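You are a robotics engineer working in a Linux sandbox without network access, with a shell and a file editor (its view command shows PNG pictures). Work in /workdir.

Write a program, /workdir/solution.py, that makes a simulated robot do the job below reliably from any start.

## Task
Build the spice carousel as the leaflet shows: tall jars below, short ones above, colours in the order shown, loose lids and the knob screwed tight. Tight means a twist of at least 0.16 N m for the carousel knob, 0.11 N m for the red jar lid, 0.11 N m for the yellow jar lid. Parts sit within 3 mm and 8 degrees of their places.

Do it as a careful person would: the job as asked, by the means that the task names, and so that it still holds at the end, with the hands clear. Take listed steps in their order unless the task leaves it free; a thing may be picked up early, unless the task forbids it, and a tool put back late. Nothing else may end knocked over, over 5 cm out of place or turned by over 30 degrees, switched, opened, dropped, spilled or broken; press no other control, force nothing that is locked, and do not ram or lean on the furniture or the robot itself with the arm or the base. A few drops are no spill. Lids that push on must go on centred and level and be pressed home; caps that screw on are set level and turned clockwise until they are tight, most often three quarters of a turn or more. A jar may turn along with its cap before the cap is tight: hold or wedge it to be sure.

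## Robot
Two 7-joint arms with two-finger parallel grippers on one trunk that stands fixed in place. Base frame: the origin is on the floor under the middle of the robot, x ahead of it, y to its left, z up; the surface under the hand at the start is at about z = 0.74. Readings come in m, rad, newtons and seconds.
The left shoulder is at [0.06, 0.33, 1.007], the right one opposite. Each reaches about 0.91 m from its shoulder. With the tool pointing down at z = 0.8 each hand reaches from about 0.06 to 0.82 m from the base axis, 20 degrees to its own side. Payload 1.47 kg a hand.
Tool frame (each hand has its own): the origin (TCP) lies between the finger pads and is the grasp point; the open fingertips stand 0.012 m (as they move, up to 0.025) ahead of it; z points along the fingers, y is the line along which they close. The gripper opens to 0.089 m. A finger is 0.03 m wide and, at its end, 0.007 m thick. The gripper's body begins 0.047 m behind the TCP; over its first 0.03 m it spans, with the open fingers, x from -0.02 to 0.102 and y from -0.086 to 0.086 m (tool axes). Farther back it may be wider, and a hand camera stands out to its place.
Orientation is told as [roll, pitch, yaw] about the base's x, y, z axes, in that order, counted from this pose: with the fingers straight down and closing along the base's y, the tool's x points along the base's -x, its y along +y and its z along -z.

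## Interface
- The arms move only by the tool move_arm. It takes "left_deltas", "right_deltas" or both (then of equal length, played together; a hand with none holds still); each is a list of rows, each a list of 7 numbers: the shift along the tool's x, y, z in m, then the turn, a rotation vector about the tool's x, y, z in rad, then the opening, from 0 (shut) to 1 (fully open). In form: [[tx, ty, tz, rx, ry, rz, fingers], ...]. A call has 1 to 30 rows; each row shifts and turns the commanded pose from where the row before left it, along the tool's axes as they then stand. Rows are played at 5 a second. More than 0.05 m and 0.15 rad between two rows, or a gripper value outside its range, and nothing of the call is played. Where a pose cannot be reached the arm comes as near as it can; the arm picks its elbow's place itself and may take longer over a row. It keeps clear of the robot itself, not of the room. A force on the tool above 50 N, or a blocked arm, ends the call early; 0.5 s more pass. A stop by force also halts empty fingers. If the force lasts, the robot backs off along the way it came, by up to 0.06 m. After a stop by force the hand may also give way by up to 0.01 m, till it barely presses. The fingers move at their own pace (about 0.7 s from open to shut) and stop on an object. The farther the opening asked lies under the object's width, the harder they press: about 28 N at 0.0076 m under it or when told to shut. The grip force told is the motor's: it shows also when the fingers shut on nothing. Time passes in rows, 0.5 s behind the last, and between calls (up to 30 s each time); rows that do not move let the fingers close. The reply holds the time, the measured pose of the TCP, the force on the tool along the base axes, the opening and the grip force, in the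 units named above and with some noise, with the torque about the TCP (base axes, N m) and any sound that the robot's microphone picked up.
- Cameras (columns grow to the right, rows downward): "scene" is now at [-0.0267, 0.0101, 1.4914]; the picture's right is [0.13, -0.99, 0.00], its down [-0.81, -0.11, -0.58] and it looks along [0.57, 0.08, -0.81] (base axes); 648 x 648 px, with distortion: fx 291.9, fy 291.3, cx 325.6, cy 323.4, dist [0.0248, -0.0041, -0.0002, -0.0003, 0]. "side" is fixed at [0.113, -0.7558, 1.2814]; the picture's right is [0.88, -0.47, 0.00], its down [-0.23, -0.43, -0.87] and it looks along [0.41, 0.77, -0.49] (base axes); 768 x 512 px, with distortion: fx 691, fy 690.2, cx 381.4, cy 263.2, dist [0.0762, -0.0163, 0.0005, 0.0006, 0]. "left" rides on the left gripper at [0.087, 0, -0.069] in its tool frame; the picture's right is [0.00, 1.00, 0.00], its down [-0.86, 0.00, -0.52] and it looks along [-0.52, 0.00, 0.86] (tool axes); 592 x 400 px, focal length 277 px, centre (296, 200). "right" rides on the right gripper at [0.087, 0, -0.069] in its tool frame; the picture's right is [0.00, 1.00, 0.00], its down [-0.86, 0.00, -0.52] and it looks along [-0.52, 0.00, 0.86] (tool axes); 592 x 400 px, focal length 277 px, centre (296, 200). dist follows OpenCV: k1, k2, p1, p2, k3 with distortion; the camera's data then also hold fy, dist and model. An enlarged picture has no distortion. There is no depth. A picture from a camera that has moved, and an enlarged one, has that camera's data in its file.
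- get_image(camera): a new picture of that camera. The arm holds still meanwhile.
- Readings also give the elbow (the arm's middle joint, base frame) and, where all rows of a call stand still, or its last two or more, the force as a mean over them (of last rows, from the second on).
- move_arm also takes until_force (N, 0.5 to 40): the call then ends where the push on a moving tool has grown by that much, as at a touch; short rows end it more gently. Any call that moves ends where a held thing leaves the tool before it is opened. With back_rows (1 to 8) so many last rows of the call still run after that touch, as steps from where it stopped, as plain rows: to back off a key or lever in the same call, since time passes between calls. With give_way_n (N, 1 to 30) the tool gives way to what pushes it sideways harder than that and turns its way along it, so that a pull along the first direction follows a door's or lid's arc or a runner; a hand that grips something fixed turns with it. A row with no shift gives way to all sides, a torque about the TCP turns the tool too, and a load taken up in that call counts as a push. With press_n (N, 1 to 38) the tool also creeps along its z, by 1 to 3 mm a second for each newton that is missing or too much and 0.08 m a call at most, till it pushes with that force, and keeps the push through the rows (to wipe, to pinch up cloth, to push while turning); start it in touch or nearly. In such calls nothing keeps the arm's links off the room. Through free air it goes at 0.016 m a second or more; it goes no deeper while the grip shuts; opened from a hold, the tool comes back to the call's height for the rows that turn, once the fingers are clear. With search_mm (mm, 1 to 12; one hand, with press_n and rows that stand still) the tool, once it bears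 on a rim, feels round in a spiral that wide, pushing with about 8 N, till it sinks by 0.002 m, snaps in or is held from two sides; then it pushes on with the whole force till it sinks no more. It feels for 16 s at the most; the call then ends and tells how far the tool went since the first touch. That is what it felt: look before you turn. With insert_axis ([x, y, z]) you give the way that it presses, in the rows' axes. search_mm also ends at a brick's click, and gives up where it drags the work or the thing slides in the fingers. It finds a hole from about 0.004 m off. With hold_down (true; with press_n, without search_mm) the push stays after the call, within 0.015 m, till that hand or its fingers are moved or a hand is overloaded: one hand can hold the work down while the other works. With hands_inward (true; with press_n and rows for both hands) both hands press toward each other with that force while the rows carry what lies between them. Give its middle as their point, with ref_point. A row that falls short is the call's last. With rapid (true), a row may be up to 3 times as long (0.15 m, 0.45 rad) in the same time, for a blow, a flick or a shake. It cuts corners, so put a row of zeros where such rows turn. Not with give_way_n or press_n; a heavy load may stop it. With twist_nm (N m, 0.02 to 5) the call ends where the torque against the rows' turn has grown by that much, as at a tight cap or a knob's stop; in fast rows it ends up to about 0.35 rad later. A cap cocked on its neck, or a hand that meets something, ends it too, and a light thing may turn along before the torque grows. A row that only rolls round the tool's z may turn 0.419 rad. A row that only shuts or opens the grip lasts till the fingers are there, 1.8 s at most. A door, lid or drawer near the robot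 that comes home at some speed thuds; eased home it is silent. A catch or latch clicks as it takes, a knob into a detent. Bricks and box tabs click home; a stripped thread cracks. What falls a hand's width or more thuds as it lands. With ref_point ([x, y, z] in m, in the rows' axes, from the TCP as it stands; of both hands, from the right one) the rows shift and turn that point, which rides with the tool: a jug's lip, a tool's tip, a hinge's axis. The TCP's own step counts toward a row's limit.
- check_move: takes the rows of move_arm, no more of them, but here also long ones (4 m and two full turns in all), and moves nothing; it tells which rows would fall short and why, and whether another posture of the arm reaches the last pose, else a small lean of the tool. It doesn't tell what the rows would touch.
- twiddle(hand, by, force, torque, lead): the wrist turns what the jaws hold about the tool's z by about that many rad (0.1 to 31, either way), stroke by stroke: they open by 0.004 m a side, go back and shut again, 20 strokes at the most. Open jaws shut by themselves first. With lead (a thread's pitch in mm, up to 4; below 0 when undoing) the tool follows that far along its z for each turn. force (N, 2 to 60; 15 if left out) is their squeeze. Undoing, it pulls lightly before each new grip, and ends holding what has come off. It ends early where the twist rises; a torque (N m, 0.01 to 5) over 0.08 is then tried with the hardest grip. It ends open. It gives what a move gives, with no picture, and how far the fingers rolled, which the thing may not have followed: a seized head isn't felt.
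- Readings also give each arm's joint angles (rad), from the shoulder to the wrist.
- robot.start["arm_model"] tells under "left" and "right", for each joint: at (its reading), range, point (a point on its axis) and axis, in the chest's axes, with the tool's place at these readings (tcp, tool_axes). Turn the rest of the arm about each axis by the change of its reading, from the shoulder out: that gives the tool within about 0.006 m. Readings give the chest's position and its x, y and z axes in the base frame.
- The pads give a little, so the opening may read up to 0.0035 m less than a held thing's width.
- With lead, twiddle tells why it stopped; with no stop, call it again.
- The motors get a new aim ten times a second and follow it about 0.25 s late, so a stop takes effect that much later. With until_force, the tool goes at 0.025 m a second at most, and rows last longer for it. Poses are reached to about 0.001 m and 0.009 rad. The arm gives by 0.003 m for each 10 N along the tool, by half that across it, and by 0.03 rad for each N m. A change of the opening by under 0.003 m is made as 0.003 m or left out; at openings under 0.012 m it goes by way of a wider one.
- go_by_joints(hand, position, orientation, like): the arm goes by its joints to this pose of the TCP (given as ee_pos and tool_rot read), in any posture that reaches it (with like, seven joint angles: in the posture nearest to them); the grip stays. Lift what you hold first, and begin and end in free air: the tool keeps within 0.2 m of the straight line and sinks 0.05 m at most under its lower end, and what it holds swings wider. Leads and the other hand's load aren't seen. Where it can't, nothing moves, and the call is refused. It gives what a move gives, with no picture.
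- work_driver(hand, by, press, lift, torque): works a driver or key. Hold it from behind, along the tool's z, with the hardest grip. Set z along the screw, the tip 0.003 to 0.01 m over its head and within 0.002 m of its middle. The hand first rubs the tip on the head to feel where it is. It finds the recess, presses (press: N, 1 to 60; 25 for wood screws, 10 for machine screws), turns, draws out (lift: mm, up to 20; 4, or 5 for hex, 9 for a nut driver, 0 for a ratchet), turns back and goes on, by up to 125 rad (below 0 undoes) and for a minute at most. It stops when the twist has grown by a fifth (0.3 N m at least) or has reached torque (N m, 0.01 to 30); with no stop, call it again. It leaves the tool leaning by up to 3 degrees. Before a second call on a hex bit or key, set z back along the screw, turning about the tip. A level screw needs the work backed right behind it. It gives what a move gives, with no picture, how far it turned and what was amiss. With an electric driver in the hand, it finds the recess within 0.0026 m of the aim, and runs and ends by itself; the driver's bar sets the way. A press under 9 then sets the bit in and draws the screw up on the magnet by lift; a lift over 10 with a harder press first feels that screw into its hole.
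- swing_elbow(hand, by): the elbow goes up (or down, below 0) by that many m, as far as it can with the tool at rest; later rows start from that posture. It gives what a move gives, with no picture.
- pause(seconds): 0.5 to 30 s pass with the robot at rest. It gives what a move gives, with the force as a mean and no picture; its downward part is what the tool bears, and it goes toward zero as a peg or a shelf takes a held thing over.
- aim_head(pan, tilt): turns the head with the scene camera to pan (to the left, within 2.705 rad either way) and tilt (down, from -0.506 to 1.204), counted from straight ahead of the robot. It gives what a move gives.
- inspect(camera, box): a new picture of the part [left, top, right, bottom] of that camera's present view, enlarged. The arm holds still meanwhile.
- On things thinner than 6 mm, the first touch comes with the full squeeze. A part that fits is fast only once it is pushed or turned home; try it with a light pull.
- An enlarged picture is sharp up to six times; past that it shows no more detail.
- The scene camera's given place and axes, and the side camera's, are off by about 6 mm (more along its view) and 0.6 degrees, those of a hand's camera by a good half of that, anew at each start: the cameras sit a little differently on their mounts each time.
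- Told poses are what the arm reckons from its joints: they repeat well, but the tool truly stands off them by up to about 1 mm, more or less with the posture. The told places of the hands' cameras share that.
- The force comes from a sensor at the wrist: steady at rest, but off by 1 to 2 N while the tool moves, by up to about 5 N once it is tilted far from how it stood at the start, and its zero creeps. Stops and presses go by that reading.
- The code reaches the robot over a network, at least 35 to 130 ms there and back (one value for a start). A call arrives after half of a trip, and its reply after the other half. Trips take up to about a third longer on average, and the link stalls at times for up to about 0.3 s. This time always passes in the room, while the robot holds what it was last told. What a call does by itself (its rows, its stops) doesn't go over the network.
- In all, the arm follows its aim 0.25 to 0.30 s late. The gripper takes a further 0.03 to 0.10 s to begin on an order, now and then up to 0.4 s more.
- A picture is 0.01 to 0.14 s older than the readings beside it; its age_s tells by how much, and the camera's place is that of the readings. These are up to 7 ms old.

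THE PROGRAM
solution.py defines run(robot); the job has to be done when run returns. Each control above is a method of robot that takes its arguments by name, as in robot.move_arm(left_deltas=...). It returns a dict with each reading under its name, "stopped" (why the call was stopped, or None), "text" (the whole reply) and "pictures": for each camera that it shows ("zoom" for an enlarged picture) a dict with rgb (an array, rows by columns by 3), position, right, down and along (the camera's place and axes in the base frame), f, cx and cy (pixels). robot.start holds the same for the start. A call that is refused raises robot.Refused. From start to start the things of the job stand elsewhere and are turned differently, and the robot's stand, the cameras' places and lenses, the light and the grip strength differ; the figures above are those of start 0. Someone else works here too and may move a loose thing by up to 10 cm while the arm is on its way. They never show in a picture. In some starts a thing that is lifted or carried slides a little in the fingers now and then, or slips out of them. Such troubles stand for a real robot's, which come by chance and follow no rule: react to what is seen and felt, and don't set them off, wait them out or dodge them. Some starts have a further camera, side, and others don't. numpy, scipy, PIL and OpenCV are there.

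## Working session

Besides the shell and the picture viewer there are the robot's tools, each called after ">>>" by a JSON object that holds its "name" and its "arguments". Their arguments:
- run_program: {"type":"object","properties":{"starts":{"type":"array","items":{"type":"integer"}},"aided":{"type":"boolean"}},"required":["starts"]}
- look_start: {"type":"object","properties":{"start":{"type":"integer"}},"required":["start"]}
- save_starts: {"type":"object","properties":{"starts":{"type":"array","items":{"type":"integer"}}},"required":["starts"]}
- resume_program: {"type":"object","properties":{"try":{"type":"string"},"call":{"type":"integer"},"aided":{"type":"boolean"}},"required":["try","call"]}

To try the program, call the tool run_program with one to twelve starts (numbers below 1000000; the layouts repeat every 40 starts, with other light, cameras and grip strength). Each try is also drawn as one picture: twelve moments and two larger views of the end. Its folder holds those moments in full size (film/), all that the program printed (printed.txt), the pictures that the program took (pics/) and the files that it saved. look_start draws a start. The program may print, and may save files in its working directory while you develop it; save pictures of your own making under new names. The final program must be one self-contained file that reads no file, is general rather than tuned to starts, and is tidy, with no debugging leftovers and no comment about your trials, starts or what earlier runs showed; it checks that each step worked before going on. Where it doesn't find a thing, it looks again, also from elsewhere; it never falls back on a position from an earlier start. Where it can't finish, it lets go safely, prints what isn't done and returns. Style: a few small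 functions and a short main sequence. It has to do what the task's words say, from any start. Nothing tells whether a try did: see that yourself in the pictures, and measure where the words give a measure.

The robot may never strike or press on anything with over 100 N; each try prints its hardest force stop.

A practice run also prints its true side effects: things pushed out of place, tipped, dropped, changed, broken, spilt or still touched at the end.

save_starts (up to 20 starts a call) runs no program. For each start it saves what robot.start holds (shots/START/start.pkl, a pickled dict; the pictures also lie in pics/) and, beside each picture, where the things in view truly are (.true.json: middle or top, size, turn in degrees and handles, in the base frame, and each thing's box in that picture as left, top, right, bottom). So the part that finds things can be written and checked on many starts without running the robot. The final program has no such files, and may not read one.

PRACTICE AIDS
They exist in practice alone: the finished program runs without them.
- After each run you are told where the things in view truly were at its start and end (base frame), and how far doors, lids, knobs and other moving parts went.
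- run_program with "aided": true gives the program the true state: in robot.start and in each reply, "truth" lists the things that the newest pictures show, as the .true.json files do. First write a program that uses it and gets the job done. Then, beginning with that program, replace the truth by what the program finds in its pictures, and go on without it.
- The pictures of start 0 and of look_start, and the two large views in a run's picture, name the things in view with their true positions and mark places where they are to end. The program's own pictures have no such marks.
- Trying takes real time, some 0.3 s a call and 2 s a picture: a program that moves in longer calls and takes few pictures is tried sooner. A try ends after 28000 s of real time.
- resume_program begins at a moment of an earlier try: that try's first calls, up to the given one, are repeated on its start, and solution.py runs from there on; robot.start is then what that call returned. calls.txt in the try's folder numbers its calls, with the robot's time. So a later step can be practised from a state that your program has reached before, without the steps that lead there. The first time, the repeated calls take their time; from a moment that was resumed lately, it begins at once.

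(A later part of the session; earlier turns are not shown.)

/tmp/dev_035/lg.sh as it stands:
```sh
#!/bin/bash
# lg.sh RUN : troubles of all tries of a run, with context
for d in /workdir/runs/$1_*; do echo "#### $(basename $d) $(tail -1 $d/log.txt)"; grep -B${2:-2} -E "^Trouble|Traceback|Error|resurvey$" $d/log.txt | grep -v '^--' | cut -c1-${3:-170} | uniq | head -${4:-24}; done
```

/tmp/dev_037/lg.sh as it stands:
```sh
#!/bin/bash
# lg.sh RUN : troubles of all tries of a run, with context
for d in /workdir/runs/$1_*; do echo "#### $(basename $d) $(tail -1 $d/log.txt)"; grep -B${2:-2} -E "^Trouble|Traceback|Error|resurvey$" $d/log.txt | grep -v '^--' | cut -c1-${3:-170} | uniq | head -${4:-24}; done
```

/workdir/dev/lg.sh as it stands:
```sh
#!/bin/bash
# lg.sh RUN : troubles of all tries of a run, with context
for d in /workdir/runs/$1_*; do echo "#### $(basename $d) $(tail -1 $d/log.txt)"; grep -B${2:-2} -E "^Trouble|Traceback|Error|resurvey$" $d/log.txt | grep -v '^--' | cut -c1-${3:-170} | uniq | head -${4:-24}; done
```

```bash
cd /workdir; cp -r dev /tmp/dev_038; for s in 20 21 22 23 25 26 28 30 32 35 37 38; do echo "--- $s"; grep -h "tight after" runs/038_start$s/log.txt | tr '\n' ' '; echo; grep -h "Trouble\|FAILED\|Replan" runs/038_start$s/log.txt | tr '\n' ';'; echo; done
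```

```text
--- 20
[378/50] tight after 6.33 [516/60] tight after 6.71 [954/123] tight after 8.18 [1260/171] tight after 37.35 
Trouble: the right arm was stopped: stopped in row 1 (right hand): the force on the tool passed its limit at 50 N (the readings are from after the stop); the commanded pose is now the measured one;Trouble: the left arm was stopped: stopped in row 1 (left hand): the force on the tool passed its limit at 50 N (the readings are from after the stop); the commanded pose is now the measured one;[1100/160] Replan;
--- 21
[426/67] tight after 6.34 [543/75] tight after 6.35 [1010/160] tight after 6.68 [1209/186] tight after 37.49 
[136/37] Replan;Trouble: the right arm falls short;
--- 22
[377/61] tight after 6.39 [496/69] tight after 6.55 [880/126] tight after 6.35 [1089/152] tight after 38.5 
[212/46] Replan;Trouble: the right arm was stopped: stopped in row 5 (right hand): the held thing left the tool; the commanded pose is now the measured one;
--- 23
[451/67] tight after 6.3 [583/77] tight after 6.32 [1039/134] tight after 6.36 
Trouble: the left hand closed to 0.0000 m, not on something 0.0420 m wide;[629/92] Replan;Trouble: can't find the green short jar, the blue short jar;Trouble: can't find the green short jar, the blue short jar;Trouble: can't find the green short jar, the blue short jar;Trouble: can't find the green short jar, the blue short jar;FAILED 23 short jars troubles 5 resurveys 7;
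--- 25
[467/67] tight after 6.31 [583/75] tight after 6.3 [957/123] tight after 6.32 [1234/148] tight after 37.43 
Trouble: the hand met something on its way to the yellow tall jar;
--- 26
[412/63] tight after 6.28 [525/71] tight after 6.35 [890/119] tight after 6.32 [1289/186] tight after 37.23 
[166/40] Replan;[956/137] Replan;[997/152] Replan;
--- 28
[429/54] tight after 6.29 [551/62] tight after 6.37 [957/124] tight after 6.32 [1550/157] tight after 37.35 
[622/89] Replan;[633/91] Replan;
--- 30
[412/54] tight after 6.33 [537/62] tight after 6.35 [891/108] tight after 6.3 [1127/136] tight after 37.47 

--- 32
[363/48] tight after 6.42 [465/56] tight after 6.32 [828/104] tight after 6.33 [1454/135] tight after 37.22 
[903/124] Replan;
--- 35
[428/65] tight after 6.31 [548/73] tight after 6.38 [899/119] tight after 6.36 [1112/142] tight after 37.61 
[118/34] Replan;
--- 37
[614/111] tight after 7.31 [732/119] tight after 6.33 [1133/180] tight after 6.29 [1422/201] tight after 37.72 
Trouble: the left arm was stopped: stopped in row 10 (left hand): the held thing left the tool; the commanded pose is now the measured one;Trouble: the left arm was stopped: stopped in row 2 (left hand): the held thing left the tool; the commanded pose is now the measured one;Trouble: the left arm was stopped: stopped in row 8 (left hand): the held thing left the tool; the commanded pose is now the measured one;Trouble: the left arm was stopped: stopped in row 2 (left hand): the held thing left the tool; the commanded pose is now the measured one;Trouble: the right arm was stopped: stopped in row 8 (right hand): the held thing left the tool; the commanded pose is now the measured one;
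--- 38
[394/61] tight after 6.35 [512/69] tight after 6.34 [853/115] tight after 6.5 [1065/138] tight after 37.73 
[251/49] Replan;
```

```bash
cd /workdir; cat dev/p1.py
```

```text
"""Builds the spice carousel. Lengths are in metres, angles in radians, places in the base frame."""
from collections import Counter, namedtuple
from copy import copy
from itertools import islice, product

import cv2
import numpy as np
from scipy.spatial.distance import cdist
from scipy.spatial.transform import Rotation

UP = np.array([0.0, 0.0, 1.0])
MAT = 0.746
CELL = 0.0025
TABLE = (0.30, 1.00, -0.62, 0.74)
POCKET_CIRCLE = 0.058
COLOURS = ("red", "yellow", "green", "blue", "black", "white")      # anticlockwise from above
HUES = {"red": 0.0, "wood": 0.8, "yellow": 1.55, "green": 2.4, "blue": -2.05}


def rot(vector):
    return Rotation.from_rotvec(vector).as_matrix()


def unit(v):
    return v / np.maximum(np.linalg.norm(v, axis=-1, keepdims=True), 1e-12)


def wrap(angle, period=2 * np.pi):
    return (angle + period / 2) % period - period / 2


def level(angle):
    """The level unit vector of an azimuth."""
    return np.stack([np.cos(angle), np.sin(angle), np.zeros_like(angle)], -1)


def bearing(v):
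    return np.arctan2(v[1], v[0])


def swing_from(a, b):
    """The shortest turn that takes direction a to direction b, as a rotation vector."""
    axis = np.cross(a, b)
    return unit(axis) * np.arctan2(np.linalg.norm(axis), a @ b)


# ---------------------------------------------------------------- models of the parts and the hand

class Shape:
    """A turned part, in mm as (radius, height): its profile, the circles on it that show, and its coloured ones."""

    def __init__(self, profile, rims, paint, pockets=()):
        self.r, self.z = np.array(profile, float).T / 1000
        self.height = self.z[-1]
        rims = [(0, *c) for c in rims] + [(POCKET_CIRCLE * level(k * np.pi / 3), *c) for c in pockets for k in range(6)]
        self.rims, self.tangents = np.hstack([self.circle(c, r / 1000, z / 1000) for c, r, z in rims])
        self.paint = np.vstack([self.circle(0, r / 1000, z / 1000)[0] for r, z in paint])
        self.walls = np.array([(np.interp(z, self.z[i:i + 2], self.r[i:i + 2]), z, dr / dz)
                               for i, (dr, dz) in enumerate(zip(np.diff(self.r), np.diff(self.z))) if abs(dr) < 2 * dz
                               for z in np.arange(self.z[i] + 0.0015, self.z[i + 1] - 0.001, 0.003)])
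        steps = np.r_[0, np.cumsum(np.hypot(np.diff(self.r), np.diff(self.z)))]
        along = np.unique(np.r_[steps, np.arange(0, steps[-1], 0.009)])
        skin = [*zip(np.interp(along, steps, self.r), np.interp(along, steps, self.z)), (self.r[-1] / 2, self.height)]
        self.skin = np.vstack([self.circle(0, r, z)[0][::2] for r, z in skin] + [self.rims[::3]])

    @staticmethod
    def circle(centre, r, z):
        a = np.linspace(0, 2 * np.pi, 12 + int(r * 900), endpoint=False)
        return np.array([centre + r * level(a) + z * UP, level(a + np.pi / 2)])

    def outline(self, eye):
        """Points and tangents of the rims, and of the silhouette as seen from eye."""
        r, z, slope = self.walls.T
        cosine = (r + slope * (eye[2] - z)) / max(np.hypot(*eye[:2]), 1e-6)
        r, z, slope, cosine = (np.tile(v[abs(cosine) < 1], 2)[:, None] for v in (r, z, slope, cosine))
        out = level(bearing(eye) + np.arccos(cosine[:, 0]) * np.repeat([1, -1], len(r) // 2))
        return np.vstack([self.rims, r * out + z * UP]), np.vstack([self.tangents, unit(slope * out + UP)])


def jar_shape(height, label, lidded):
    rims = [(21, z) for z in (0.5, *label)]
    band = [(21.2, z) for z in np.linspace(label[0] + 2, label[1] - 2, 4)]
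    if lidded:
        return Shape([(21, 0), (21, height - 12), (21.5, height - 12), (21.5, height + 2)],
                     rims + [(21.5, height - 11.5), (21.5, height + 1.6)], band + [(12, height + 2.2), (21.7, height - 5)])
    return Shape([(21, 0), (21, height - 14), (18, height - 12), (18, height)],
                 rims + [(21, height - 14), (18, height - 12), (18, height), (15.8, height)], band)


SHAPES = {
    "foot": Shape([(75, 0), (75, 12), (20, 18), (4, 18), (4, 169), (3.1, 171)], [(75, 0), (75, 12), (3.5, 171)], [(50, 16)]),
    "tray": Shape([(85, 0), (85, 5), (12.5, 5), (12.5, 30)], [(85, 0), (85, 5), (12.5, 30), (4.2, 30)], [(25, 5.2)],
                  pockets=[(22.3, 14), (25.5, 14)]),
    "ring": Shape([(20, 0), (20, 8)], [(20, 8), (20, 0), (4.2, 7.5)], [(10, 8.2), (15, 8.2)]),
    "sleeve": Shape([(11.2, 0), (11.2, 70)], [(11.2, 70), (11.2, 0), (4.3, 69), (4.3, 1)], [(11.4, 35), (8, 70.2)]),
    "knob": Shape([(12, 0), (12, 15), (8.5, 36), (16.5, 41), (16.5, 54), (11, 60)],
                  [(12, 0), (16.5, 41), (16.5, 54), (11, 60)], [(12.2, 8), (16.7, 47), (6, 60.2)]),
    "lid": Shape([(21.5, 0), (21.5, 14)], [(21.5, 0), (21.5, 13.6)], [(8, 14.2), (15, 14.2), (21.7, 7)]),
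    "tall": jar_shape(82, (16.5, 52.5), True), "open tall": jar_shape(82, (16.5, 52.5), False),
    "short": jar_shape(52, (11, 34), True), "open short": jar_shape(52, (11, 34), False),
}


class Thing:
    """A part with its pose: p is the middle of its underside, the third column of R its axis."""

    def __init__(self, kind, colour=None, p=None, R=np.eye(3)):
        self.kind, self.colour, self.p, self.R = kind, colour, p, R
        self.riders, self.turned = [], 0.0

    def __str__(self):
        return f"{self.colour} {self.kind}" + " jar" * self.is_jar

    @property
    def is_jar(self):
        return self.kind.endswith(("tall", "short"))

    @property
    def shape(self):
        return SHAPES[self.kind]

    def at(self, height):
        return self.p + height * self.R[:, 2]

    @property
    def middle(self):
        return self.at(self.shape.height / 2)

    @property
    def skin(self):
        return self.p + self.shape.skin @ self.R.T

    @property
    def tilt(self):
        return np.arccos(np.clip(self.R[2, 2], -1, 1))

    def moved(self, p, R=np.eye(3)):
        return Thing(self.kind, self.colour, np.array(p, float), R)

    def place(self, p, R):
        """Gives the part a new pose; what rides on it goes along."""
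        for rider in self.riders:
            rider.place(p + R @ self.R.T @ (rider.p - self.p), R @ self.R.T @ rider.R)
        self.p, self.R = p, R

    def holds(self, points, margin=0.0):
        """Which points lie in the part, grown by margin."""
        q, s = (points - self.p) @ self.R, self.shape
        return np.hypot(q[..., 0], q[..., 1]) < np.interp(q[..., 2], s.z, s.r, -1, -1) + margin

    def in_sight(self, points, eye, others=()):
        """Which of these points on the part are not hidden from eye by the part itself or by others."""
        rays = points[:, None] + unit(eye - points)[:, None] * np.r_[0.001, 0.003:0.15:0.005][:, None]
        hidden = self.holds(rays, -0.0003).any(1)
        for other in others:
            gap = np.linalg.norm(rays[:, ::4] - other.middle, axis=2).min(initial=1)
            if other is not self and gap < other.shape.r.max() + other.shape.height / 2 + 0.01:
                hidden |= other.holds(rays[:, 1:], 0.0015).any(1)
        return ~hidden

    def outline(self, eye, others=()):
        points, tangents = self.shape.outline((eye - self.p) @ self.R)
        points, tangents = self.p + points @ self.R.T, tangents @ self.R.T
        seen = self.in_sight(points, eye, others)
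        pieces = [(points[seen], tangents[seen])] + [jar.outline(eye, others) for jar in self.riders]
        return tuple(np.vstack(piece) for piece in zip(*pieces))


def tip_reach(gap):
    """How far the fingertips stand ahead of the TCP at this opening."""
    return np.sqrt(0.0547 ** 2 - (gap / 2 - 0.0094) ** 2) - 0.030


def hand_boxes(gap):
    """The +y half of the hand as boxes (x0, x1, y0, y1, z0, z1) in the tool frame, fingers first."""
    h, t = gap / 2, tip_reach(gap)
    return np.array([
        [-0.015, 0.015, h, h + 0.007, t - 0.038, t], [-0.009, 0.009, h, h + 0.013, t - 0.038, t - 0.008],
        [-0.014, 0.014, h - 0.002, h + 0.019, -0.047, t - 0.038], [-0.007, 0.007, h, h + 0.033, -0.047, -0.028],
        [-0.007, 0.007, 0, 0.055 + 0.35 * gap, -0.07, -0.038], [-0.025, 0.029, 0, 0.051, -0.085, -0.047],
        [-0.037, 0.037, 0, 0.052, -0.22, -0.085], [-0.056, 0, 0, 0.017, -0.119, -0.082],
        [0.075, 0.112, 0, 0.013, -0.096, -0.062], [0.035, 0.08, 0, 0.007, -0.125, -0.086],
        [-0.06, 0.06, 0, 0.06, -0.3, -0.2]])


def box_corners(boxes):
    """The corners of the boxes and of their mirror images."""
    corners = np.stack([boxes[:, [i, j, k]] for i in (0, 1) for j in (2, 3) for k in (4, 5)], 1)
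    return np.vstack([corners, corners * [1, -1, 1]])


# ---------------------------------------------------------------- seeing

CAMERA_AT = np.array([0.0867, 0.0, -0.0688])
CAMERA_AXES = rot([0, -0.5435, 0]) @ rot([0, 0, np.pi / 2])


class Camera:
    """What is learnt about a hand camera: the error of its mount and the colour in which it shows the mat."""

    def __init__(self):
        self.mount = np.zeros(6)
        self.mat = np.ones(3)


class View:
    """One picture of a hand camera."""

    def __init__(self, picture, camera, tool_p, tool_R, gap):
        self.camera, self.tool_p, self.tool_R, self.gap = camera, tool_p, tool_R, gap
        self.f, self.centre = picture["f"], np.array([picture["cx"], picture["cy"]]) - 0.5
        self.image = cv2.GaussianBlur(np.float32(picture["rgb"]), (0, 0), 0.7) + 5
        self.update()

    def update(self):
        """Places the camera by what is known of its mount, and masks the fingers."""
        self.p = self.tool_p + self.tool_R @ (CAMERA_AT + CAMERA_AXES @ self.camera.mount[:3])
        self.R = self.tool_R @ CAMERA_AXES @ rot(self.camera.mount[3:])
        self.clear = np.pad(np.ones(np.array(self.image.shape[:2]) - 6, np.float32), 3)
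        for corners in box_corners(hand_boxes(self.gap)[:6] + [-0.001, 0.001] * 3):
            pixels = self.project(self.tool_p + corners @ self.tool_R.T)
            cv2.fillConvexPoly(self.clear, cv2.convexHull(np.int32(pixels)), 0)

    def project(self, points):
        q = (points - self.p) @ self.R
        return self.centre + self.f * q[..., :2] / np.maximum(q[..., 2:], 0.005)

    def sample(self, image, pixels):
        return cv2.remap(image, np.float32(pixels), None, cv2.INTER_LINEAR)

    def shows(self, points):
        return self.sample(self.clear, self.project(points)[None])[0] > 0.99 if len(points) else np.zeros(0, bool)

    def flat(self, image, corner, size, z):
        """The image as laid on the level plane z: a grid of size (nx, ny) that starts at corner."""
        K = np.array([[self.f, 0, self.centre[0]], [0, self.f, self.centre[1]], [0, 0, 1]])
        H = K @ self.R.T @ np.column_stack([[0, CELL, 0], [CELL, 0, 0], np.r_[corner, z] - self.p])
        return cv2.warpPerspective(image, H, size[::-1], flags=cv2.INTER_LINEAR | cv2.WARP_INVERSE_MAP)

    def edges(self, thing, others, span):
        """Looks up to span across the thing's outline for edges: points, normals, edge pixels, weights."""
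        points, tangents = thing.outline(self.p, others)
        shown = self.shows(points)
        if shown.sum() < 8:
            return None
        points, u = points[shown], self.project(points[shown])
        normals = unit(self.project(points + 1e-4 * tangents[shown]) - u)[:, ::-1] * [1, -1]
        span = max(span * self.f / np.linalg.norm(thing.middle - self.p), 1.5)
        offsets = np.arange(-np.ceil(span) - 1, np.ceil(span) + 1.1, 0.5)
        lines = u[:, None] + offsets[:, None] * normals[:, None]
        along = normals[:, None, ::-1] * [1, -1]
        colours = sum(self.sample(self.image, lines + k * along) for k in (-1, 0, 1)) / 3
        slope = np.linalg.norm(colours[:, 2:] - colours[:, :-2], axis=2)
        a, b, c, offsets = slope[:, :-2], slope[:, 1:-1], slope[:, 2:], offsets[2:-2]
        peaks = np.where((b >= a) & (b > c) & (self.sample(self.clear, lines[:, 2:-2]) > 0.99), b, 0)
        best = np.arange(len(u)), np.argmax(np.sqrt(peaks) * np.exp(-0.7 * (offsets / span) ** 2), 1)
        shift = offsets[best[1]] + 0.25 * (a - c)[best] / np.minimum((a - 2 * b + c)[best], -1e-6)
        contrast = peaks[best] / (colours[:, 2:-2][best].mean(1) + 15)
        return points, normals, u + np.clip(shift, -span, span)[:, None] * normals, np.minimum(contrast / 0.12, 1) ** 2


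STANDING = np.array([0.02, 0.02, 1e-5, 1e-5, 1e-5, 1e-5])          # how freely a fit may shift and turn a part
FREE = np.array([0.01, 0.01, 0.01, 0.2, 0.2, 1e-5])
MOUNT = np.array([0.004, 0.004, 0.004, 0.01, 0.01, 0.01])


def fit(things, views, freedom, others=(), spans=(0.005, 0.003, 0.0015, 0.001), cameras=()):
    """Moves the things, and the mounts of the cameras given, till their outlines lie on the views' edges.

    Returns for each thing the share of its visible outline that is borne out."""
    sigma = np.concatenate([freedom + (t.kind == "tray") * np.r_[0, 0, 0, 0, 0, 0.3] for t in things]
                           + [MOUNT] * len(cameras))
    total = np.concatenate([np.zeros(6 * len(things))] + [c.mount for c in cameras])
    for span in spans:
        found = [(i, v, (e[0] - t.p) @ t.R, *e[1:]) for i, t in enumerate(things) for v in views
                 if (e := v.edges(t, others, span))]
        for _ in range(3):
            A, b = np.diag(sigma ** -2.0), -total / sigma ** 2
            hits, counts = np.zeros(len(things)), np.full(len(things), 10.0)
            for i, view, local, normals, pixels, weights in found:
                t, R = things[i], view.R
                q = (t.p + local @ t.R.T - view.p) @ R
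                error = ((view.centre + view.f * q[:, :2] / q[:, 2:] - pixels) * normals).sum(1)
                g = view.f / q[:, 2:] * np.c_[normals, -(normals * q[:, :2]).sum(1) / q[:, 2]]
                J, index = np.c_[g @ R.T, np.cross(local, g @ R.T @ t.R)], np.arange(6) + 6 * i
                if view.camera in cameras:
                    J = np.c_[J, -g, np.cross(g, q)]
                    index = np.r_[index, np.arange(6) + 6 * (len(things) + cameras.index(view.camera))]
                pixel = q[:, 2] / view.f
                w = weights / (1 + (error / np.maximum(span / 3 / pixel, 0.4)) ** 2)
                A[np.ix_(index, index)] += J.T @ (J * w[:, None])
                b[index] -= J.T @ (w * error)
                hits[i] += np.sqrt(weights) @ (abs(error) < np.maximum(0.0007 / pixel, 0.8))
                counts[i] += len(error)
            step = np.linalg.solve(A, b)
            total += step
            for t, d in zip(things, step.reshape(-1, 6)):
                t.place(t.p + d[:3], t.R @ rot(d[3:]))
            for camera, mount in zip(cameras, total.reshape(-1, 6)[len(things):]):
                camera.mount = mount.copy()
            for view in views if cameras else ():
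                view.update()
    return hits / counts


def tint_of(thing, views, others=()):
    """The thing's coloured faces against the mat, in logarithms: red over green, green over blue, brightness."""
    paint, samples = thing.shape.paint, [np.zeros((1, 3))]
    normals = np.where(paint[:, 2:] > thing.shape.height, UP, unit(paint * [1, 1, 0])) @ thing.R.T
    points = thing.p + paint @ thing.R.T
    for view in views:
        seen = points[view.shows(points) & ((unit(view.p - points) * normals).sum(1) > 0.4)]
        seen = seen[thing.in_sight(seen, view.p, others)]
        if len(seen):
            samples.append(np.log(view.sample(view.image, view.project(seen)[None])[0] / view.camera.mat))
    return np.median(np.vstack(samples) @ [[1, 0, 1 / 3], [-1, 1, 1 / 3], [0, -1, 1 / 3]], 0)


def colour_of(thing, views, others=()):
    x, y, brightness = tint_of(thing, views, others)
    if x == y == brightness == 0:
        return None
    if np.hypot(x, y) < 0.2:
        return "white" if brightness > -0.3 else "black"
    return min(HUES, key=lambda name: abs(wrap(HUES[name] - np.arctan2(y, x))))


class EdgeStack:
    """The edges on which the views agree, in level slices over a part of the table."""

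    STEP = 0.004

    def __init__(self, views):
        self.views, self.corner, self.slices = views, np.array(TABLE[::2]), {}
        self.size = tuple(int(n) for n in (np.array(TABLE[1::2]) - self.corner) / CELL)

    def slice(self, k):
        """Strength and doubled direction of the edges at height k * STEP, as complex numbers."""
        if k not in self.slices:
            total, seen = np.zeros((*self.size, 2), np.float32), np.zeros(self.size, np.float32)
            for view in self.views:
                image, clear = (view.flat(i, self.corner, self.size, k * self.STEP) for i in (view.image, view.clear))
                gx, gy = (cv2.Sobel(cv2.log(image + 15), -1, *d, scale=0.125) for d in ((0, 1), (1, 0)))
                xx, yy, xy = (cv2.transform(v, np.ones((1, 3))) for v in (gx * gx, gy * gy, gx * gy))
                clear = cv2.erode(clear, None)
                total += np.dstack([xx - yy, 2 * xy]) * (clear / (xx + yy + 0.05 ** 2))[..., None]
                seen += clear
            total = cv2.GaussianBlur(total / (seen[..., None] + 0.5), (0, 0), 0.6)
            self.slices[k] = np.pad(total, ((48, 48), (48, 48), (0, 0)))
        return self.slices[k]

    def match(self, thing):
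        """How well the thing, as it is turned and as high as it is, fits with its middle over each cell."""
        points, tangents = thing.outline(thing.middle + 0.4 * UP)
        cells = np.rint((points - thing.middle)[:, :2] / CELL).astype(int) + 48
        sides = 2 * (abs(tangents @ thing.R[:, 2]) > 0.7) + ((points - thing.middle) @ thing.R[:, 1] > 0)
        total = np.zeros((4, *self.size, 2), np.float32)
        for (i, j), z, (x, y, _), side in zip(cells, points[:, 2], tangents, sides):
            part = self.slice(round(z / self.STEP))[i:i + self.size[0], j:j + self.size[1]]
            total[side] += cv2.multiply(part, (y * y - x * x, -2 * x * y, 0, 0))
        return np.mean([np.sqrt(np.maximum(total[k, ..., 0] + total[k, ..., 1], 0) / np.sum(sides == k)) for k in set(sides)], 0) ** 2

    def guesses(self, poses, count):
        """The best places for a thing that may be posed in any of these ways, best first."""
        scores = np.array([self.match(t) for t in poses])
        best = scores.max(0)
        cells = np.argwhere(best >= cv2.dilate(best, np.ones((7, 7))))
        for i, j in cells[np.argsort(-best[tuple(cells.T)])[:count]]:
            t = poses[scores[:, i, j].argmax()]
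            t = t.moved(t.p + np.r_[self.corner + CELL * np.array([i, j]) - t.middle[:2], 0], t.R)
            t.score = best[i, j]  #D
            yield t


def resting(thing, tilt, yaw, ground=MAT):
    """The thing, tilted towards yaw, with its lowest point on the ground."""
    R = rot(yaw * UP) @ rot([0, tilt, 0])
    return thing.moved((ground - (thing.shape.skin @ R[2]).min()) * UP, R)


def postures(kind, toppled):
    if toppled:
        return [resting(Thing(kind), tilt, yaw, MAT - 0.002) for yaw in np.arange(24) * np.pi / 12
                for tilt in ((1.47,) if kind == "knob" else (1.57, 1.0, 0.3))]
    return [resting(Thing(kind), 0, yaw) for yaw in np.arange(8 if kind == "tray" else 1) * np.pi / 24]


def overlap(a, b):
    return any(t.holds(o.middle + 0.8 * (o.skin - o.middle)).any() for t, o in ((a, b), (b, a)))


def settle(thing, views, others, spans=(0.007, 0.004, 0.002, 0.001)):
    """Fits a loose thing, standing on the mat unless it plainly doesn't. Returns how well it is borne out."""
    free = thing.moved(thing.p, thing.R)
    share = fit([free], views, FREE, others, spans)[0]
    if free.tilt < 0.3:
        thing.p, thing.R = np.r_[free.at(free.shape.height)[:2], MAT], rot(bearing(free.R[:, 0]) * UP)
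        standing = fit([thing], views, STANDING, others, spans[-3:])[0]
        if standing > share - 0.06 or free.tilt < 0.05 and abs(free.p[2] - MAT) < 0.004:
            return standing
    thing.p, thing.R = free.p, free.R
    return share


def variants(guess):
    """Other poses whose outline could be mistaken for this one's."""
    if guess.tilt < 0.5:
        top = guess.at(guess.shape.height)
        for other in (resting(guess, 0.22, k * np.pi / 3, MAT - 0.006) for k in range(6) if guess.is_jar):
            yield other.moved(other.p + (top - other.at(other.shape.height)) * [1, 1, 0], other.R)
        return
    yaw = bearing(guess.R[:, 2])
    for turn, tilt, shift in product((0, np.pi), {guess.tilt, 1.0}, (-0.008, 0.008)):
        other = resting(guess, tilt, yaw + turn, MAT - 0.004)
        yield other.moved(other.p + (guess.middle - other.middle) * [1, 1, 0] + shift * level(yaw), other.R)


def locate(guess, views, others, good):
    """The best fit near a guess, with its share. A share under good has similar poses tried too."""
    first = guess.moved(guess.p, guess.R)
    fits = [(settle(first, views, others), first)]
    if fits[0][0] < good or first.tilt > 0.05:
        fits += [(settle(v, views, others), v) for v in variants(guess if guess.tilt > 0.5 else first)]
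    return max(fits, key=lambda f: f[0] + 0.04 * (f[1].tilt < 0.01))


def search(wanted, views, known, typical, leaflet=None):
    """Gives the wanted things their places, standing or toppled. Returns those that weren't found."""
    stack, wanted, known = EdgeStack(views), list(wanted), list(known)

    def taken(guess):
        behind = leaflet is not None and guess.middle[0] > leaflet[0, 0] and guess.middle[1] < leaflet[:, 1].max()
        return behind or any(overlap(guess, t) for t in known)

    for kinds, ways in ((set(SHAPES) - {"knob"}, [False]), (SHAPES, [False, True])):
        found = []
        for kind, toppled in product({t.kind for t in wanted} & set(kinds), ways):
            colours = [t.colour for t in wanted if t.kind == kind]
            guesses = (g for g in stack.guesses(postures(kind, toppled), 300)
                       if not taken(g) and colour_of(g, views, known) in colours)
            for guess in islice(guesses, len(colours) + 1 + 4 * toppled):
                found.append(locate(guess, views, known, 0.9 * typical))
        for share, guess in sorted(found, key=lambda f: -f[0]):
            colour = colour_of(guess, views, known)
            match = [t for t in wanted if (t.kind, t.colour) == (guess.kind, colour)]
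            if match and share > typical * (0.72 if len(ways) == 1 else 0.62) and not taken(guess):
                match[0].p, match[0].R = guess.p, guess.R
                match[0].share = share  #D
                wanted.remove(match[0])
                known.append(match[0])
    return wanted


def calibrate(views, cameras):
    """Learns the cameras' mounts and the mat's colour from the plainest things in view."""
    for spans in ((0.012, 0.008, 0.005, 0.003), (0.006, 0.004, 0.002, 0.001)):
        stack = EdgeStack(views)
        things = [t for kind, count in (("foot", 1), ("tray", 2), ("tall", 3), ("short", 4), ("ring", 1))
                  for t in stack.guesses(postures(kind, False), count)]
        shares = fit(things, views, STANDING, things, spans, cameras)
    grid = np.mgrid[-0.2:0.1:0.01, -0.3:0.35:0.01, 0:1].reshape(3, -1).T + things[0].p
    for camera in cameras:
        camera.mat = np.median(np.vstack([v.sample(v.image, v.project(grid)[None])[0][v.shows(grid)]
                                          for v in views if v.camera is camera]), 0)
    return np.median(shares)


def leaflet_points(views, foot):
    """The face of the leaflet, whose lower edge is the strongest straight one behind the foot and to its right."""
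    stack = EdgeStack(views)
    i, j = ((foot.p[:2] + [0.1, -0.36] - stack.corner) / CELL).astype(int) + 48
    edge = stack.slice(round(MAT / stack.STEP))[i:i + 24, j:j + 130, 0].mean(1)
    y, z = np.mgrid[-0.48:0.04:0.015, 0:0.28:0.015].reshape(2, -1)
    return foot.p + np.c_[0.095 + CELL * np.argmax(edge > 0.6 * edge.max()) + 0.2 * z, y, z]
```

```bash
cd /workdir; cat lg.sh; grep -v "refit\|in hand\|lowered" runs/038_start25/log.txt | cut -c1-220
```

```text
== 0 glide ring call 27 clock 36.2 real 169
[32/14] take white ring [0.7071 0.2564 0.75  ] left hold 0 head 1.31 -0.52 cost 0.08 0.53
== 1 lower tray call 56 clock 107.8 real 193
[61/18] take wood tray [0.7118 0.1392 0.761 ] left hold 0 head -1.08 -1.05 cost 0.03 0.46
== 2 tall jars call 85 clock 149.7 real 215
[85/21] costs blue 0.89 green 0.21 red 0.19 white 0.18 black 0.49 yellow 0.20
[85/21] take white tall jar [0.495  0.1132 0.788 ] left hold 0 head -0.52 -0.67 cost 0.0 0.0
[90/22]    confirm white tall jar 1.0 [-6.8  0.5 -2.1] 0.178 white
== 3 tall jars call 111 clock 186.8 real 249
[111/24] costs blue 0.88 green 0.19 red 0.20 black 0.58 yellow 0.21
[111/24] take green tall jar [0.4867 0.3205 0.788 ] left hold 0 head 0.26 -0.19 cost 0.0 0.03
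== 4 tall jars call 133 clock 221.4 real 288
[133/27] costs blue inf red 0.25 black 0.80 yellow 0.26
[133/27] take red open tall jar [0.5818 0.1787 0.787 ] left hold 0 head -0.26 -0.49 cost 0.0 0.07
== 5 tall jars call 159 clock 257.9 real 332
[159/30] costs blue 1.84 black 0.70 yellow 0.25
[159/30] take yellow open tall jar [ 0.4388 -0.1066  0.787 ] right hold 0 head 0.26 0.03 cost 0.0 0.04
[165/31]    strayed? white sleeve 0.54 0.23
== 6 tall jars call 187 clock 294.8 real 360
[187/33] costs blue 1.76 black 0.64
[187/33] take black tall jar [0.4822 0.0424 0.788 ] right hold 3 head 1.05 -4.69 cost 0.0 0.28
== 7 tall jars call 214 clock 332.0 real 388
[214/36] costs blue inf
[214/36] turn -1.262 by green tall jar right 0
[231/38] turn -1.269 by black tall jar right 2
[248/40] take blue tall jar [0.6259 0.3247 0.788 ] left hold 0 head 0.0 -0.42 cost 0.0 0.0
== 8 yellow lid of the tall jar call 273 clock 414.0 real 463
[273/43] take yellow lid [ 0.4599 -0.2092  0.753 ] right hold 2 head 0.52 0.63 cost 0.0 0.01
[300/46]    lid on? [0.98 0.72]
== 9 yellow lid of the tall jar call 300 clock 450.0 real 488
[300/46] crew 1.07 right turn 1.74 hold 0 sweep 1.05
[300/46] turn 0.871 by blue tall jar right 2
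[315/48] turn 0.867 by green tall jar right 2
[334/50]    swung left [ 1.6 -0.4 -1.1  2.5  0.5 -0.1  2.3] [ 0.4 -0.1  0.   2.5  0.  -0.2  2.9] [ 1. -0.  0.]
[339/51]    steady sees 0.71 [-4.5  8.5  0.4] [-0.0278 -0.0517]
Trouble: the hand met something on its way to the yellow tall jar
[348/51] resurvey
[372/63]    riders white 0.39 green 0.98 red 0.89 yellow 0.79 black 0.92 blue 1.05
[372/63]    confirm wood knob 0.98 [-5.5 -2.1 -0.8] 1.43 wood
[372/63] crew 1.2 right turn 0.5 hold 0 sweep 0.52
[372/63] turn 0.504 by green tall jar right 2
[391/65]    swung left [ 0.1 -0.2  0.6  2.3 -1.1  0.3 -1.8] [ 0.8 -0.1  0.   2.4  0.   0.  -2.8] [-0. -0. -0.]
[397/66]    steady sees 0.59 [-4.7  2.8  1. ] [-0.0406 -0.0234]
[405/66]    steadied 0.0416 [0.5 0.2 0.2] [ 0.626  -0.0583  0.8214]
[447/67]    stroke 6.07 True 0.0 [ 1.  -0.4  0.5] 0.0424 0.8782
[467/67]    stroke 6.31 True 0.51 [ 0.4 -0.2  0. ] 0.0428 0.8778
[467/67] tight after 6.31
== 10 red lid of the tall jar call 478 clock 720.5 real 744
[478/68] take red lid [ 0.5288 -0.065   0.753 ] left hold 2 head -0.52 0.02 cost 0.0 0.04
[501/71]    lid on? [1.03 0.53]
== 11 red lid of the tall jar call 501 clock 749.1 real 762
[501/71] crew 1.16 right turn 0.76 hold 0 sweep 1.05
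[501/71] turn 0.763 by red tall jar left 2
[520/73]    swung left [ 1.6 -0.3 -1.   2.5  0.4 -0.2  2.5] [ 0.5 -0.1  0.   2.5  0.  -0.2  3. ] [1. 1. 1.]
[525/74]    steady sees 0.81 [-3.   0.6 -0.9] [ 0.0029 -0.0075]
[531/74]    steadied 0.042 [ 0.5  0.3 -0.4] [ 0.6354 -0.0365  0.82  ]
[560/75]    stroke 6.06 True 0.0 [ 0.2  1.2 -0.2] 0.0428 0.8793
[583/75]    stroke 6.3 True 0.611 [ 0.3 -0.9  0.5] 0.0428 0.8782
[583/75] tight after 6.3
== 12 tall jars call 594 clock 892.5 real 951
[594/76] resurvey
[618/88]    riders white 0.40 green 1.00 red 0.92 yellow 1.08 black 0.92 blue 0.99
== 13 sleeve call 618 clock 926.1 real 985
[623/89] take white sleeve [ 0.5188 -0.1442  0.781 ] right hold 1 head 0.26 0.26 cost 0.0 0.0
== 14 upper tray call 649 clock 978.7 real 1013
[654/93] take wood tray [ 0.6998 -0.2913  0.761 ] right hold 0 head -0.03 0.26 cost 0.0 0.0
== 15 short jars call 677 clock 1014.5 real 1036
[677/96] costs green 0.17 black 0.14 white 0.17 yellow 0.15 blue 0.18 red 0.19
[677/96] take black short jar [ 0.4417 -0.2862  0.773 ] right hold 0 head 0.0 0.13 cost 0.0 0.0
== 16 short jars call 703 clock 1048.5 real 1060
[703/99] costs green 0.23 white 0.32 yellow 0.21 blue 0.24 red 0.26
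[703/99] take yellow short jar [ 0.4702 -0.4122  0.773 ] right hold 0 head -0.26 0.38 cost 0.0 0.06
== 17 short jars call 727 clock 1080.4 real 1082
[727/102] costs green 0.19 white 0.28 blue 0.19 red 0.22
[727/102] take green short jar [ 0.5233 -0.2664  0.773 ] right hold 0 head 0.0 0.38 cost 0.0 0.02
== 18 short jars call 753 clock 1112.9 real 1105
[753/105] costs white 0.30 blue 0.31 red 0.22
[753/105] take red open short jar [ 0.6308 -0.4663  0.772 ] right hold 0 head -0.52 0.12 cost 0.0 0.03
== 19 short jars call 778 clock 1144.6 real 1129
[778/108] costs white 0.29 blue 0.26
[778/108] take blue short jar [ 0.5551 -0.4566  0.773 ] right hold 0 head 0.0 1.17 cost 0.0 0.06
== 20 short jars call 801 clock 1176.2 real 1147
[801/111] costs white 0.29
[801/111] take white short jar [ 0.5579 -0.3525  0.773 ] right hold 1 head 0.26 1.17 cost 0.0 0.05
== 21 red lid of the short jar call 828 clock 1211.2 real 1166
[828/114] take red lid [ 0.4818 -0.4957  0.753 ] right hold 3 head -0.0 1.16 cost 0.01 0.04
[854/117]    lid on? [1.   0.64]
== 22 red lid of the short jar call 854 clock 1246.2 real 1184
[854/117] crew 0.99 right turn 1.72 hold 0 sweep 1.05
[854/117] turn 0.862 by blue short jar right 0
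[870/119] turn 0.869 by white short jar right 0
[889/121]    swing refused left [ 0.4927 -0.0095  1.1079] -3.4 [-0.9999  0.0059 -0.0082]
[891/121]    swing refused left [ 0.4927 -0.0095  1.1079] -3.4 [-0.9999  0.0059 -0.0082]
[899/122]    steady sees 0.82 [-0.7131  1.4108  1.4737] [-0.009   0.0116]
[905/122]    steadied 0.0416 [0.7 0.3 2.8] [ 0.6241 -0.056   0.9026]
[935/123]    stroke 6.06 True 0.0 [ 1.1  0.9 -0.3] 0.0428 0.9481
[957/123]    stroke 6.32 True 0.52 [ 0.7 -0.6 -0.1] 0.0428 0.9486
[957/123] tight after 6.32
== 23 short jars call 968 clock 1418.5 real 1345
[968/124] resurvey
[992/136]    riders black 0.83 yellow 0.82 green 0.99 red 0.85 blue 1.02 white 0.95
== 24 colours over each other call 992 clock 1452.2 real 1364
[997/137] offset -0.225
[997/137] turn -0.225 by black short jar left 1
[1012/139] turn 0.027 by red short jar left 0
[1034/142] offset -0.006
== 25 knob call 1034 clock 1511.2 real 1397
[1039/143] take wood knob [0.4635 0.2357 0.7605] left hold 0 head -1.13 -0.79 cost 0.05 0.0
== 26 knob call 1075 clock 1567.3 real 1422
[1075/147] knob right 1 2.356194490192345
[1093/148]    stroke 4.11 True 0.0 [ 1.6 -0.1  0.1] 0.0328 0.9732
[1109/148]    stroke 8.1 True 0.021 [1.8 0.5 0.1] 0.0328 0.9716
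[1127/148]    stroke 14.78 True 0.021 [0.2 0.4 0.4] 0.0328 0.9705
[1149/148]    stroke 24.12 True 0.007 [ 1.3 -1.1  0.4] 0.0328 0.9685
[1164/148]    stroke 28.94 True -0.028 [ 1.6 -0.8 -0.1] 0.0324 0.9675
[1178/148]    stroke 31.0 True 0.018 [ 3.4  1.4 -0.2] 0.0324 0.9672
[1192/148]    stroke 33.27 True 0.01 [4.5 0.8 0.2] 0.0324 0.9675
[1206/148]    stroke 35.32 True -0.012 [1.2 1.2 0.3] 0.0324 0.9662
[1218/148]    stroke 37.26 True 0.028 [ 3.3  0.5 -0.2] 0.032 0.9658
[1224/148]      step 0.17 [4.5 1.1 0.1]
[1226/148]      step 0.158 [4.3 0.9 0. ]
[1228/148]      step 0.176 [ 2.8  0.4 -0.3]
[1230/148]      step 0.236 [ 1.6 -0.2  0.3]
[1232/148]      step 0.188 [ 1.7 -0.6 -0.1]
[1234/148]      step 0.278 [ 1.7 -0.6  0.3]
[1234/148]    stroke 37.43 True 0.278 [ 1.7 -0.6  0.3] 0.0328 0.9663
[1234/148] tight after 37.43
== 27 last check of the colours call 1238 clock 1891.2 real 1663
[1243/149] offset -0.004
DONE troubles 1 resurveys 3cat: lg.sh: No such file or directory
```

```bash
cd /workdir; sed -n 1,40p runs/038_start25/log.txt | cut -c1-200; cat dev/v.py; python3 dev/v.py runs/038_start25 22 23 24 25 27 30
```

```text
== 0 glide ring call 27 clock 36.2 real 169
[32/14]    refit wood foot 1.12 [ 0.3 -0. ] -0.0 [ 0.6964 -0.0758  0.746 ] [-0.  0.] -0.0
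[32/14] take white ring [0.7071 0.2564 0.75  ] left hold 0 head 1.31 -0.52 cost 0.08 0.53
[49/16]    in hand 0.94 [-0.3  0.3 -0.9] 0.0372
[52/16]    lowered False [ 0.4  0.1 -1.7] [-0.2 -0.5  0.2]
[56/17]    refit white ring 1.02 [-0.1  0.5] 0.4 [ 0.6964 -0.0753  0.764 ] [-0.004 -0.001] -1.697
== 1 lower tray call 56 clock 107.8 real 193
[61/18]    refit wood foot 0.97 [-0.   0.2] -0.0 [ 0.6964 -0.0756  0.746 ] [-0.  0.] -0.0
[61/18] take wood tray [0.7118 0.1392 0.761 ] left hold 0 head -1.08 -1.05 cost 0.03 0.46
[76/20]    in hand 1.07 [ 0.3 -0.4 -0.2] 0.024
[81/20]    lowered True [0.1254 0.4209 0.5036] [-0.6 -0.4 -0.1]
[85/21]    refit wood tray 1.02 [0.7 0.1] -0.7 [ 0.6971 -0.0756  0.772 ] [-0.006  0.007] 0.116
== 2 tall jars call 85 clock 149.7 real 215
[85/21] costs blue 0.89 green 0.21 red 0.19 white 0.18 black 0.49 yellow 0.20
[85/21] take white tall jar [0.495  0.1132 0.788 ] left hold 0 head -0.52 -0.67 cost 0.0 0.0
[90/22]    confirm white tall jar 1.0 [-6.8  0.5 -2.1] 0.178 white
[102/23]    in hand 0.58 [ 2.9 -2.6  5. ] 0.0428
[102/23]    refit wood tray 0.97 [0.6 0.1] -0.3 [ 0.697  -0.0756  0.772 ] [-0.006  0.002] 2.205
[105/23]    lowered False [ 1.1 -0.5  4.2] [-0.1  0.5  4.1]
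[106/23]    lowered False [1.7 0.1 3.1] [0.3 0.8 8.8]
[107/23]    lowered False [2.2 0.6 2.4] [ 0.5  1.8 11.8]
[111/24]    refit wood tray 0.55 [-0.   0.4] -1.6 [ 0.697  -0.0752  0.772 ] [0.001 0.01 ] 2.171
[111/24]    refit white tall jar 0.63 [ 2.2 -2.9] 0.0 [ 0.7242 -0.0258  0.7764] [0.001 0.04 ] 2.171
== 3 tall jars call 111 clock 186.8 real 249
[111/24] costs blue 0.88 green 0.19 red 0.20 black 0.58 yellow 0.21
[111/24] take green tall jar [0.4867 0.3205 0.788 ] left hold 0 head 0.26 -0.19 cost 0.0 0.03
[124/26]    in hand 1.06 [ 0.2 -0.2  0.1] 0.042
[124/26]    refit wood tray 0.79 [-1.  0.] 0.1 [ 0.696  -0.0752  0.772 ] [-0.008  0.001] 2.132
[129/26]    lowered False [ 0.1536  0.5036 -0.6279] [0.8 0.2 1. ]
[133/27]    refit wood tray 0.79 [0.8 0.9] 1.3 [ 0.6968 -0.0743  0.772 ] [-0.02  -0.028] 2.124
[133/27]    refit green tall jar 0.87 [ 1.9 -0.1] 0.4 [ 0.6711 -0.1255  0.775 ] [-0.067 -0.05 ] 2.123
== 4 tall jars call 133 clock 221.4 real 288
[133/27] costs blue inf red 0.25 black 0.80 yellow 0.26
[133/27] take red open tall jar [0.5818 0.1787 0.787 ] left hold 0 head -0.26 -0.49 cost 0.0 0.07
[150/29]    in hand 1.07 [ 0.  -0.1 -0.6] 0.0416
[150/29]    refit wood tray 0.8 [ 0.1 -1.7] 0.8 [ 0.6969 -0.076   0.772 ] [-0.042 -0.022] 2.129
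[155/29]    lowered False [0.3187 0.6072 0.0268] [0.5 0.2 1.5]
[159/30]    refit wood tray 0.87 [0.2 0.5] 0.9 [ 0.6972 -0.0755  0.772 ] [-0.054 -0.018] 2.124
[159/30]    refit red open tall jar 1.05 [ 0.1 -0.4] 0.2 [ 0.6665 -0.0266  0.7762] [-0.051 -0.01 ] 2.124
== 5 tall jars call 159 clock 257.9 real 332
import sys,glob,cv2,numpy as np,os
ims=[];run=None
for a in sys.argv[1:]:
    if '_' in a: run=a; fs=[f for f in sorted(glob.glob(f'/workdir/runs/{run}/pics/*.png'),key=lambda f:int(os.path.basename(f).split('_')[0])) if not os.path.basename(f).startswith('000')]; continue
    im=cv2.resize(cv2.imread(fs[int(a)]),(414,280),interpolation=cv2.INTER_AREA); cv2.putText(im,f'{run} {a}',(3,14),0,.45,(255,255,255)); ims.append(im)
while len(ims)%3: ims.append(ims[0]*0)
cv2.imwrite('/workdir/a.png',np.vstack([np.hstack(ims[i:i+3]) for i in range(0,len(ims),3)]))Traceback (most recent call last):
  File "/workdir/dev/v.py", line 5, in <module>
    im=cv2.resize(cv2.imread(fs[int(a)]),(414,280),interpolation=cv2.INTER_AREA); cv2.putText(im,f'{run} {a}',(3,14),0,.45,(255,255,255)); ims.append(im)
                             ~~^^^^^^^^
IndexError: list index out of range
```

View /workdir/a.png

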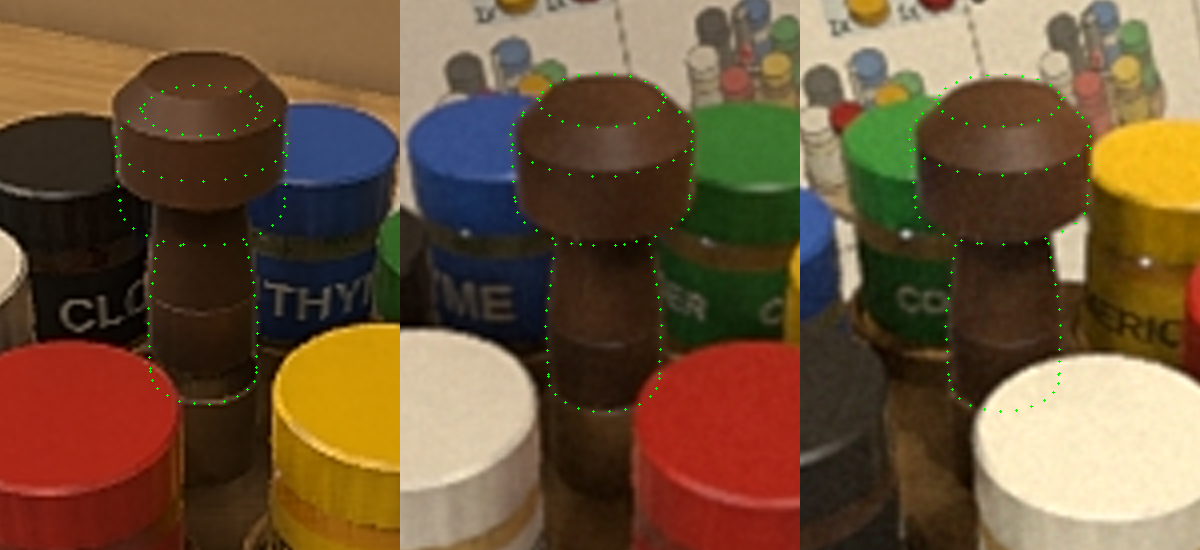

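```bash
cd /workdir; python3 dev/v.py 038_start25 22 23 24 25 27 30 33 36 40
```

```text
(no output)
```

View /workdir/a.png

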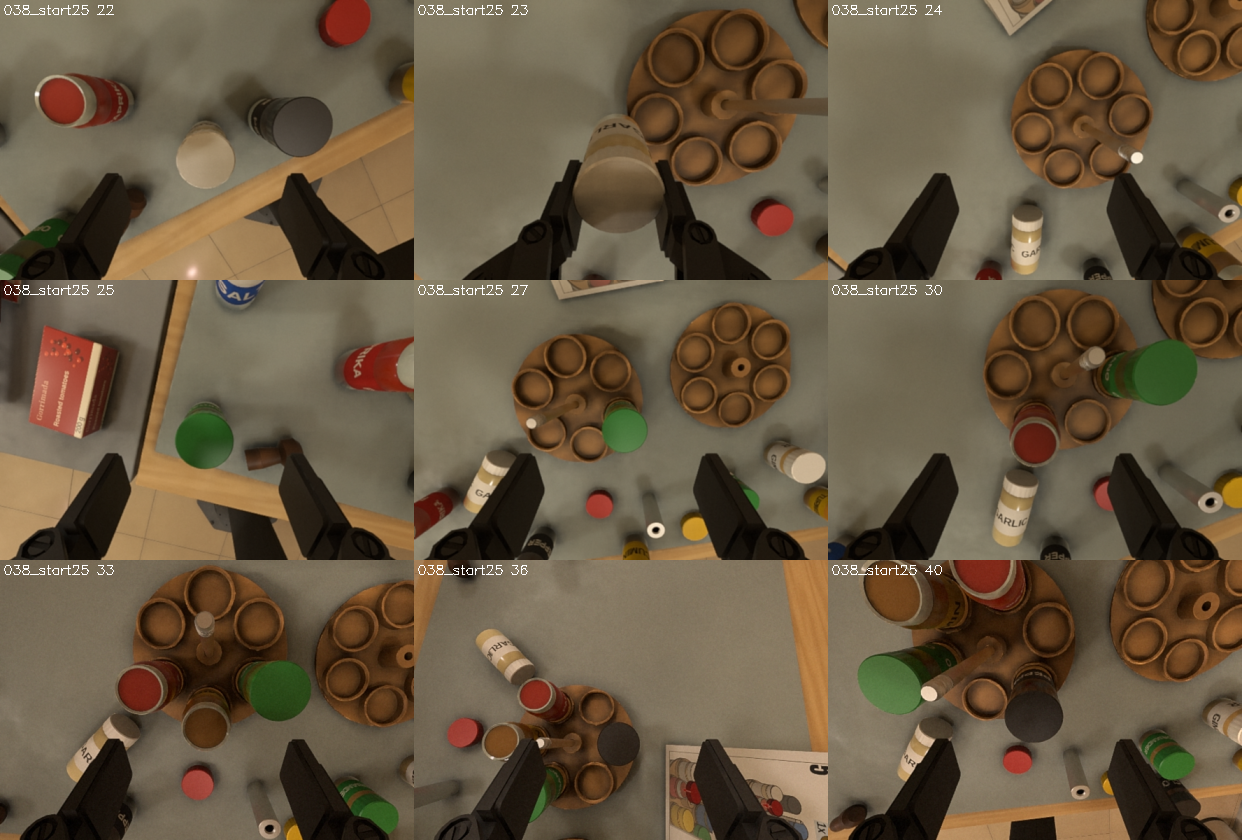

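```bash
cd /workdir; grep -h "riders" runs/03[78]_start*/log.txt | awk '{m=9; for(i=4;i<=NF;i+=2) if($i<m) m=$i; if (m<0.75) print}' | head -40; grep -c riders runs/03[78]_start*/log.txt | awk -F: '{s+=$2} END {print s}'; grep -l "riders.* 0\.[0-6]" runs/03[78]_start*/log.txt; echo; grep -h "refit .* jar" runs/03[78]_start*/log.txt | awk '{for(i=1;i<=NF;i++) if($i=="jar") print $(i+1)}' | sort -n | awk '{a[NR]=$1} END {for(i=1;i<=25;i++) printf a[i]" "; print ""; print NR, a[int(NR/10)], a[int(NR/2)]}'
```

```text
[513/81]    riders white 0.86 blue 0.91 black 0.76 red 0.74 green 0.97 yellow 1.02
[1077/183]    riders green 1.00 black 0.70 red 0.92 yellow 0.94 blue 1.01 white 1.00
[606/99]    riders white 1.01 yellow 0.74 red 0.96 black 0.95 blue 1.11 green 0.98
[519/75]    riders blue 0.99 green 0.98 red 0.74 black 0.91 yellow 1.04 white 0.99
[904/165]    riders yellow 0.77 black 0.90 green 0.86 white 0.92 red 0.68
[512/73]    riders black 0.92 green 1.04 blue 0.98 white 0.98 red 0.60 yellow 1.02
[843/119]    riders white 0.98 blue 1.06 red 0.93 black 0.80 green 0.67 yellow 0.91
[578/88]    riders white 0.99 black 0.96 green 1.00 red 0.48 blue 0.98 yellow 1.00
[1074/147]    riders white 1.04 black 0.89 green 0.00 blue 0.00 red 0.96 yellow 0.73
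[1154/183]    riders white 1.00 black 0.94 red 0.87 yellow 0.71
[1206/207]    riders white 1.03 black 0.60 red 0.96 yellow 0.68
[1286/243]    riders white 1.02 black 0.75 red 0.89 yellow 0.68
[1366/279]    riders white 1.06 black 1.02 red 0.90 yellow 0.66
[372/63]    riders white 0.39 green 0.98 red 0.89 yellow 0.79 black 0.92 blue 1.05
[618/88]    riders white 0.40 green 1.00 red 0.92 yellow 1.08 black 0.92 blue 0.99
[925/132]    riders yellow 0.90 blue 0.99 red 0.94 green 0.96 black 0.89 white 0.32
[992/137]    riders green 1.10 red 1.13 yellow 0.98 blue 0.75 white 1.08 black 0.45
[500/69]    riders black 0.84 blue 0.92 yellow 0.96 green 0.86 red 0.69 white 0.93
117
runs/037_start6/log.txt
runs/037_start8/log.txt
runs/038_start21/log.txt
runs/038_start23/log.txt
runs/038_start25/log.txt
runs/038_start26/log.txt
runs/038_start28/log.txt
runs/038_start32/log.txt

0.63 0.64 0.66 0.68 0.72 0.72 0.73 0.73 0.73 0.74 0.75 0.76 0.77 0.77 0.78 0.78 0.79 0.8 0.81 0.81 0.81 0.81 0.82 0.83 0.83 
705 0.9 1.05
```

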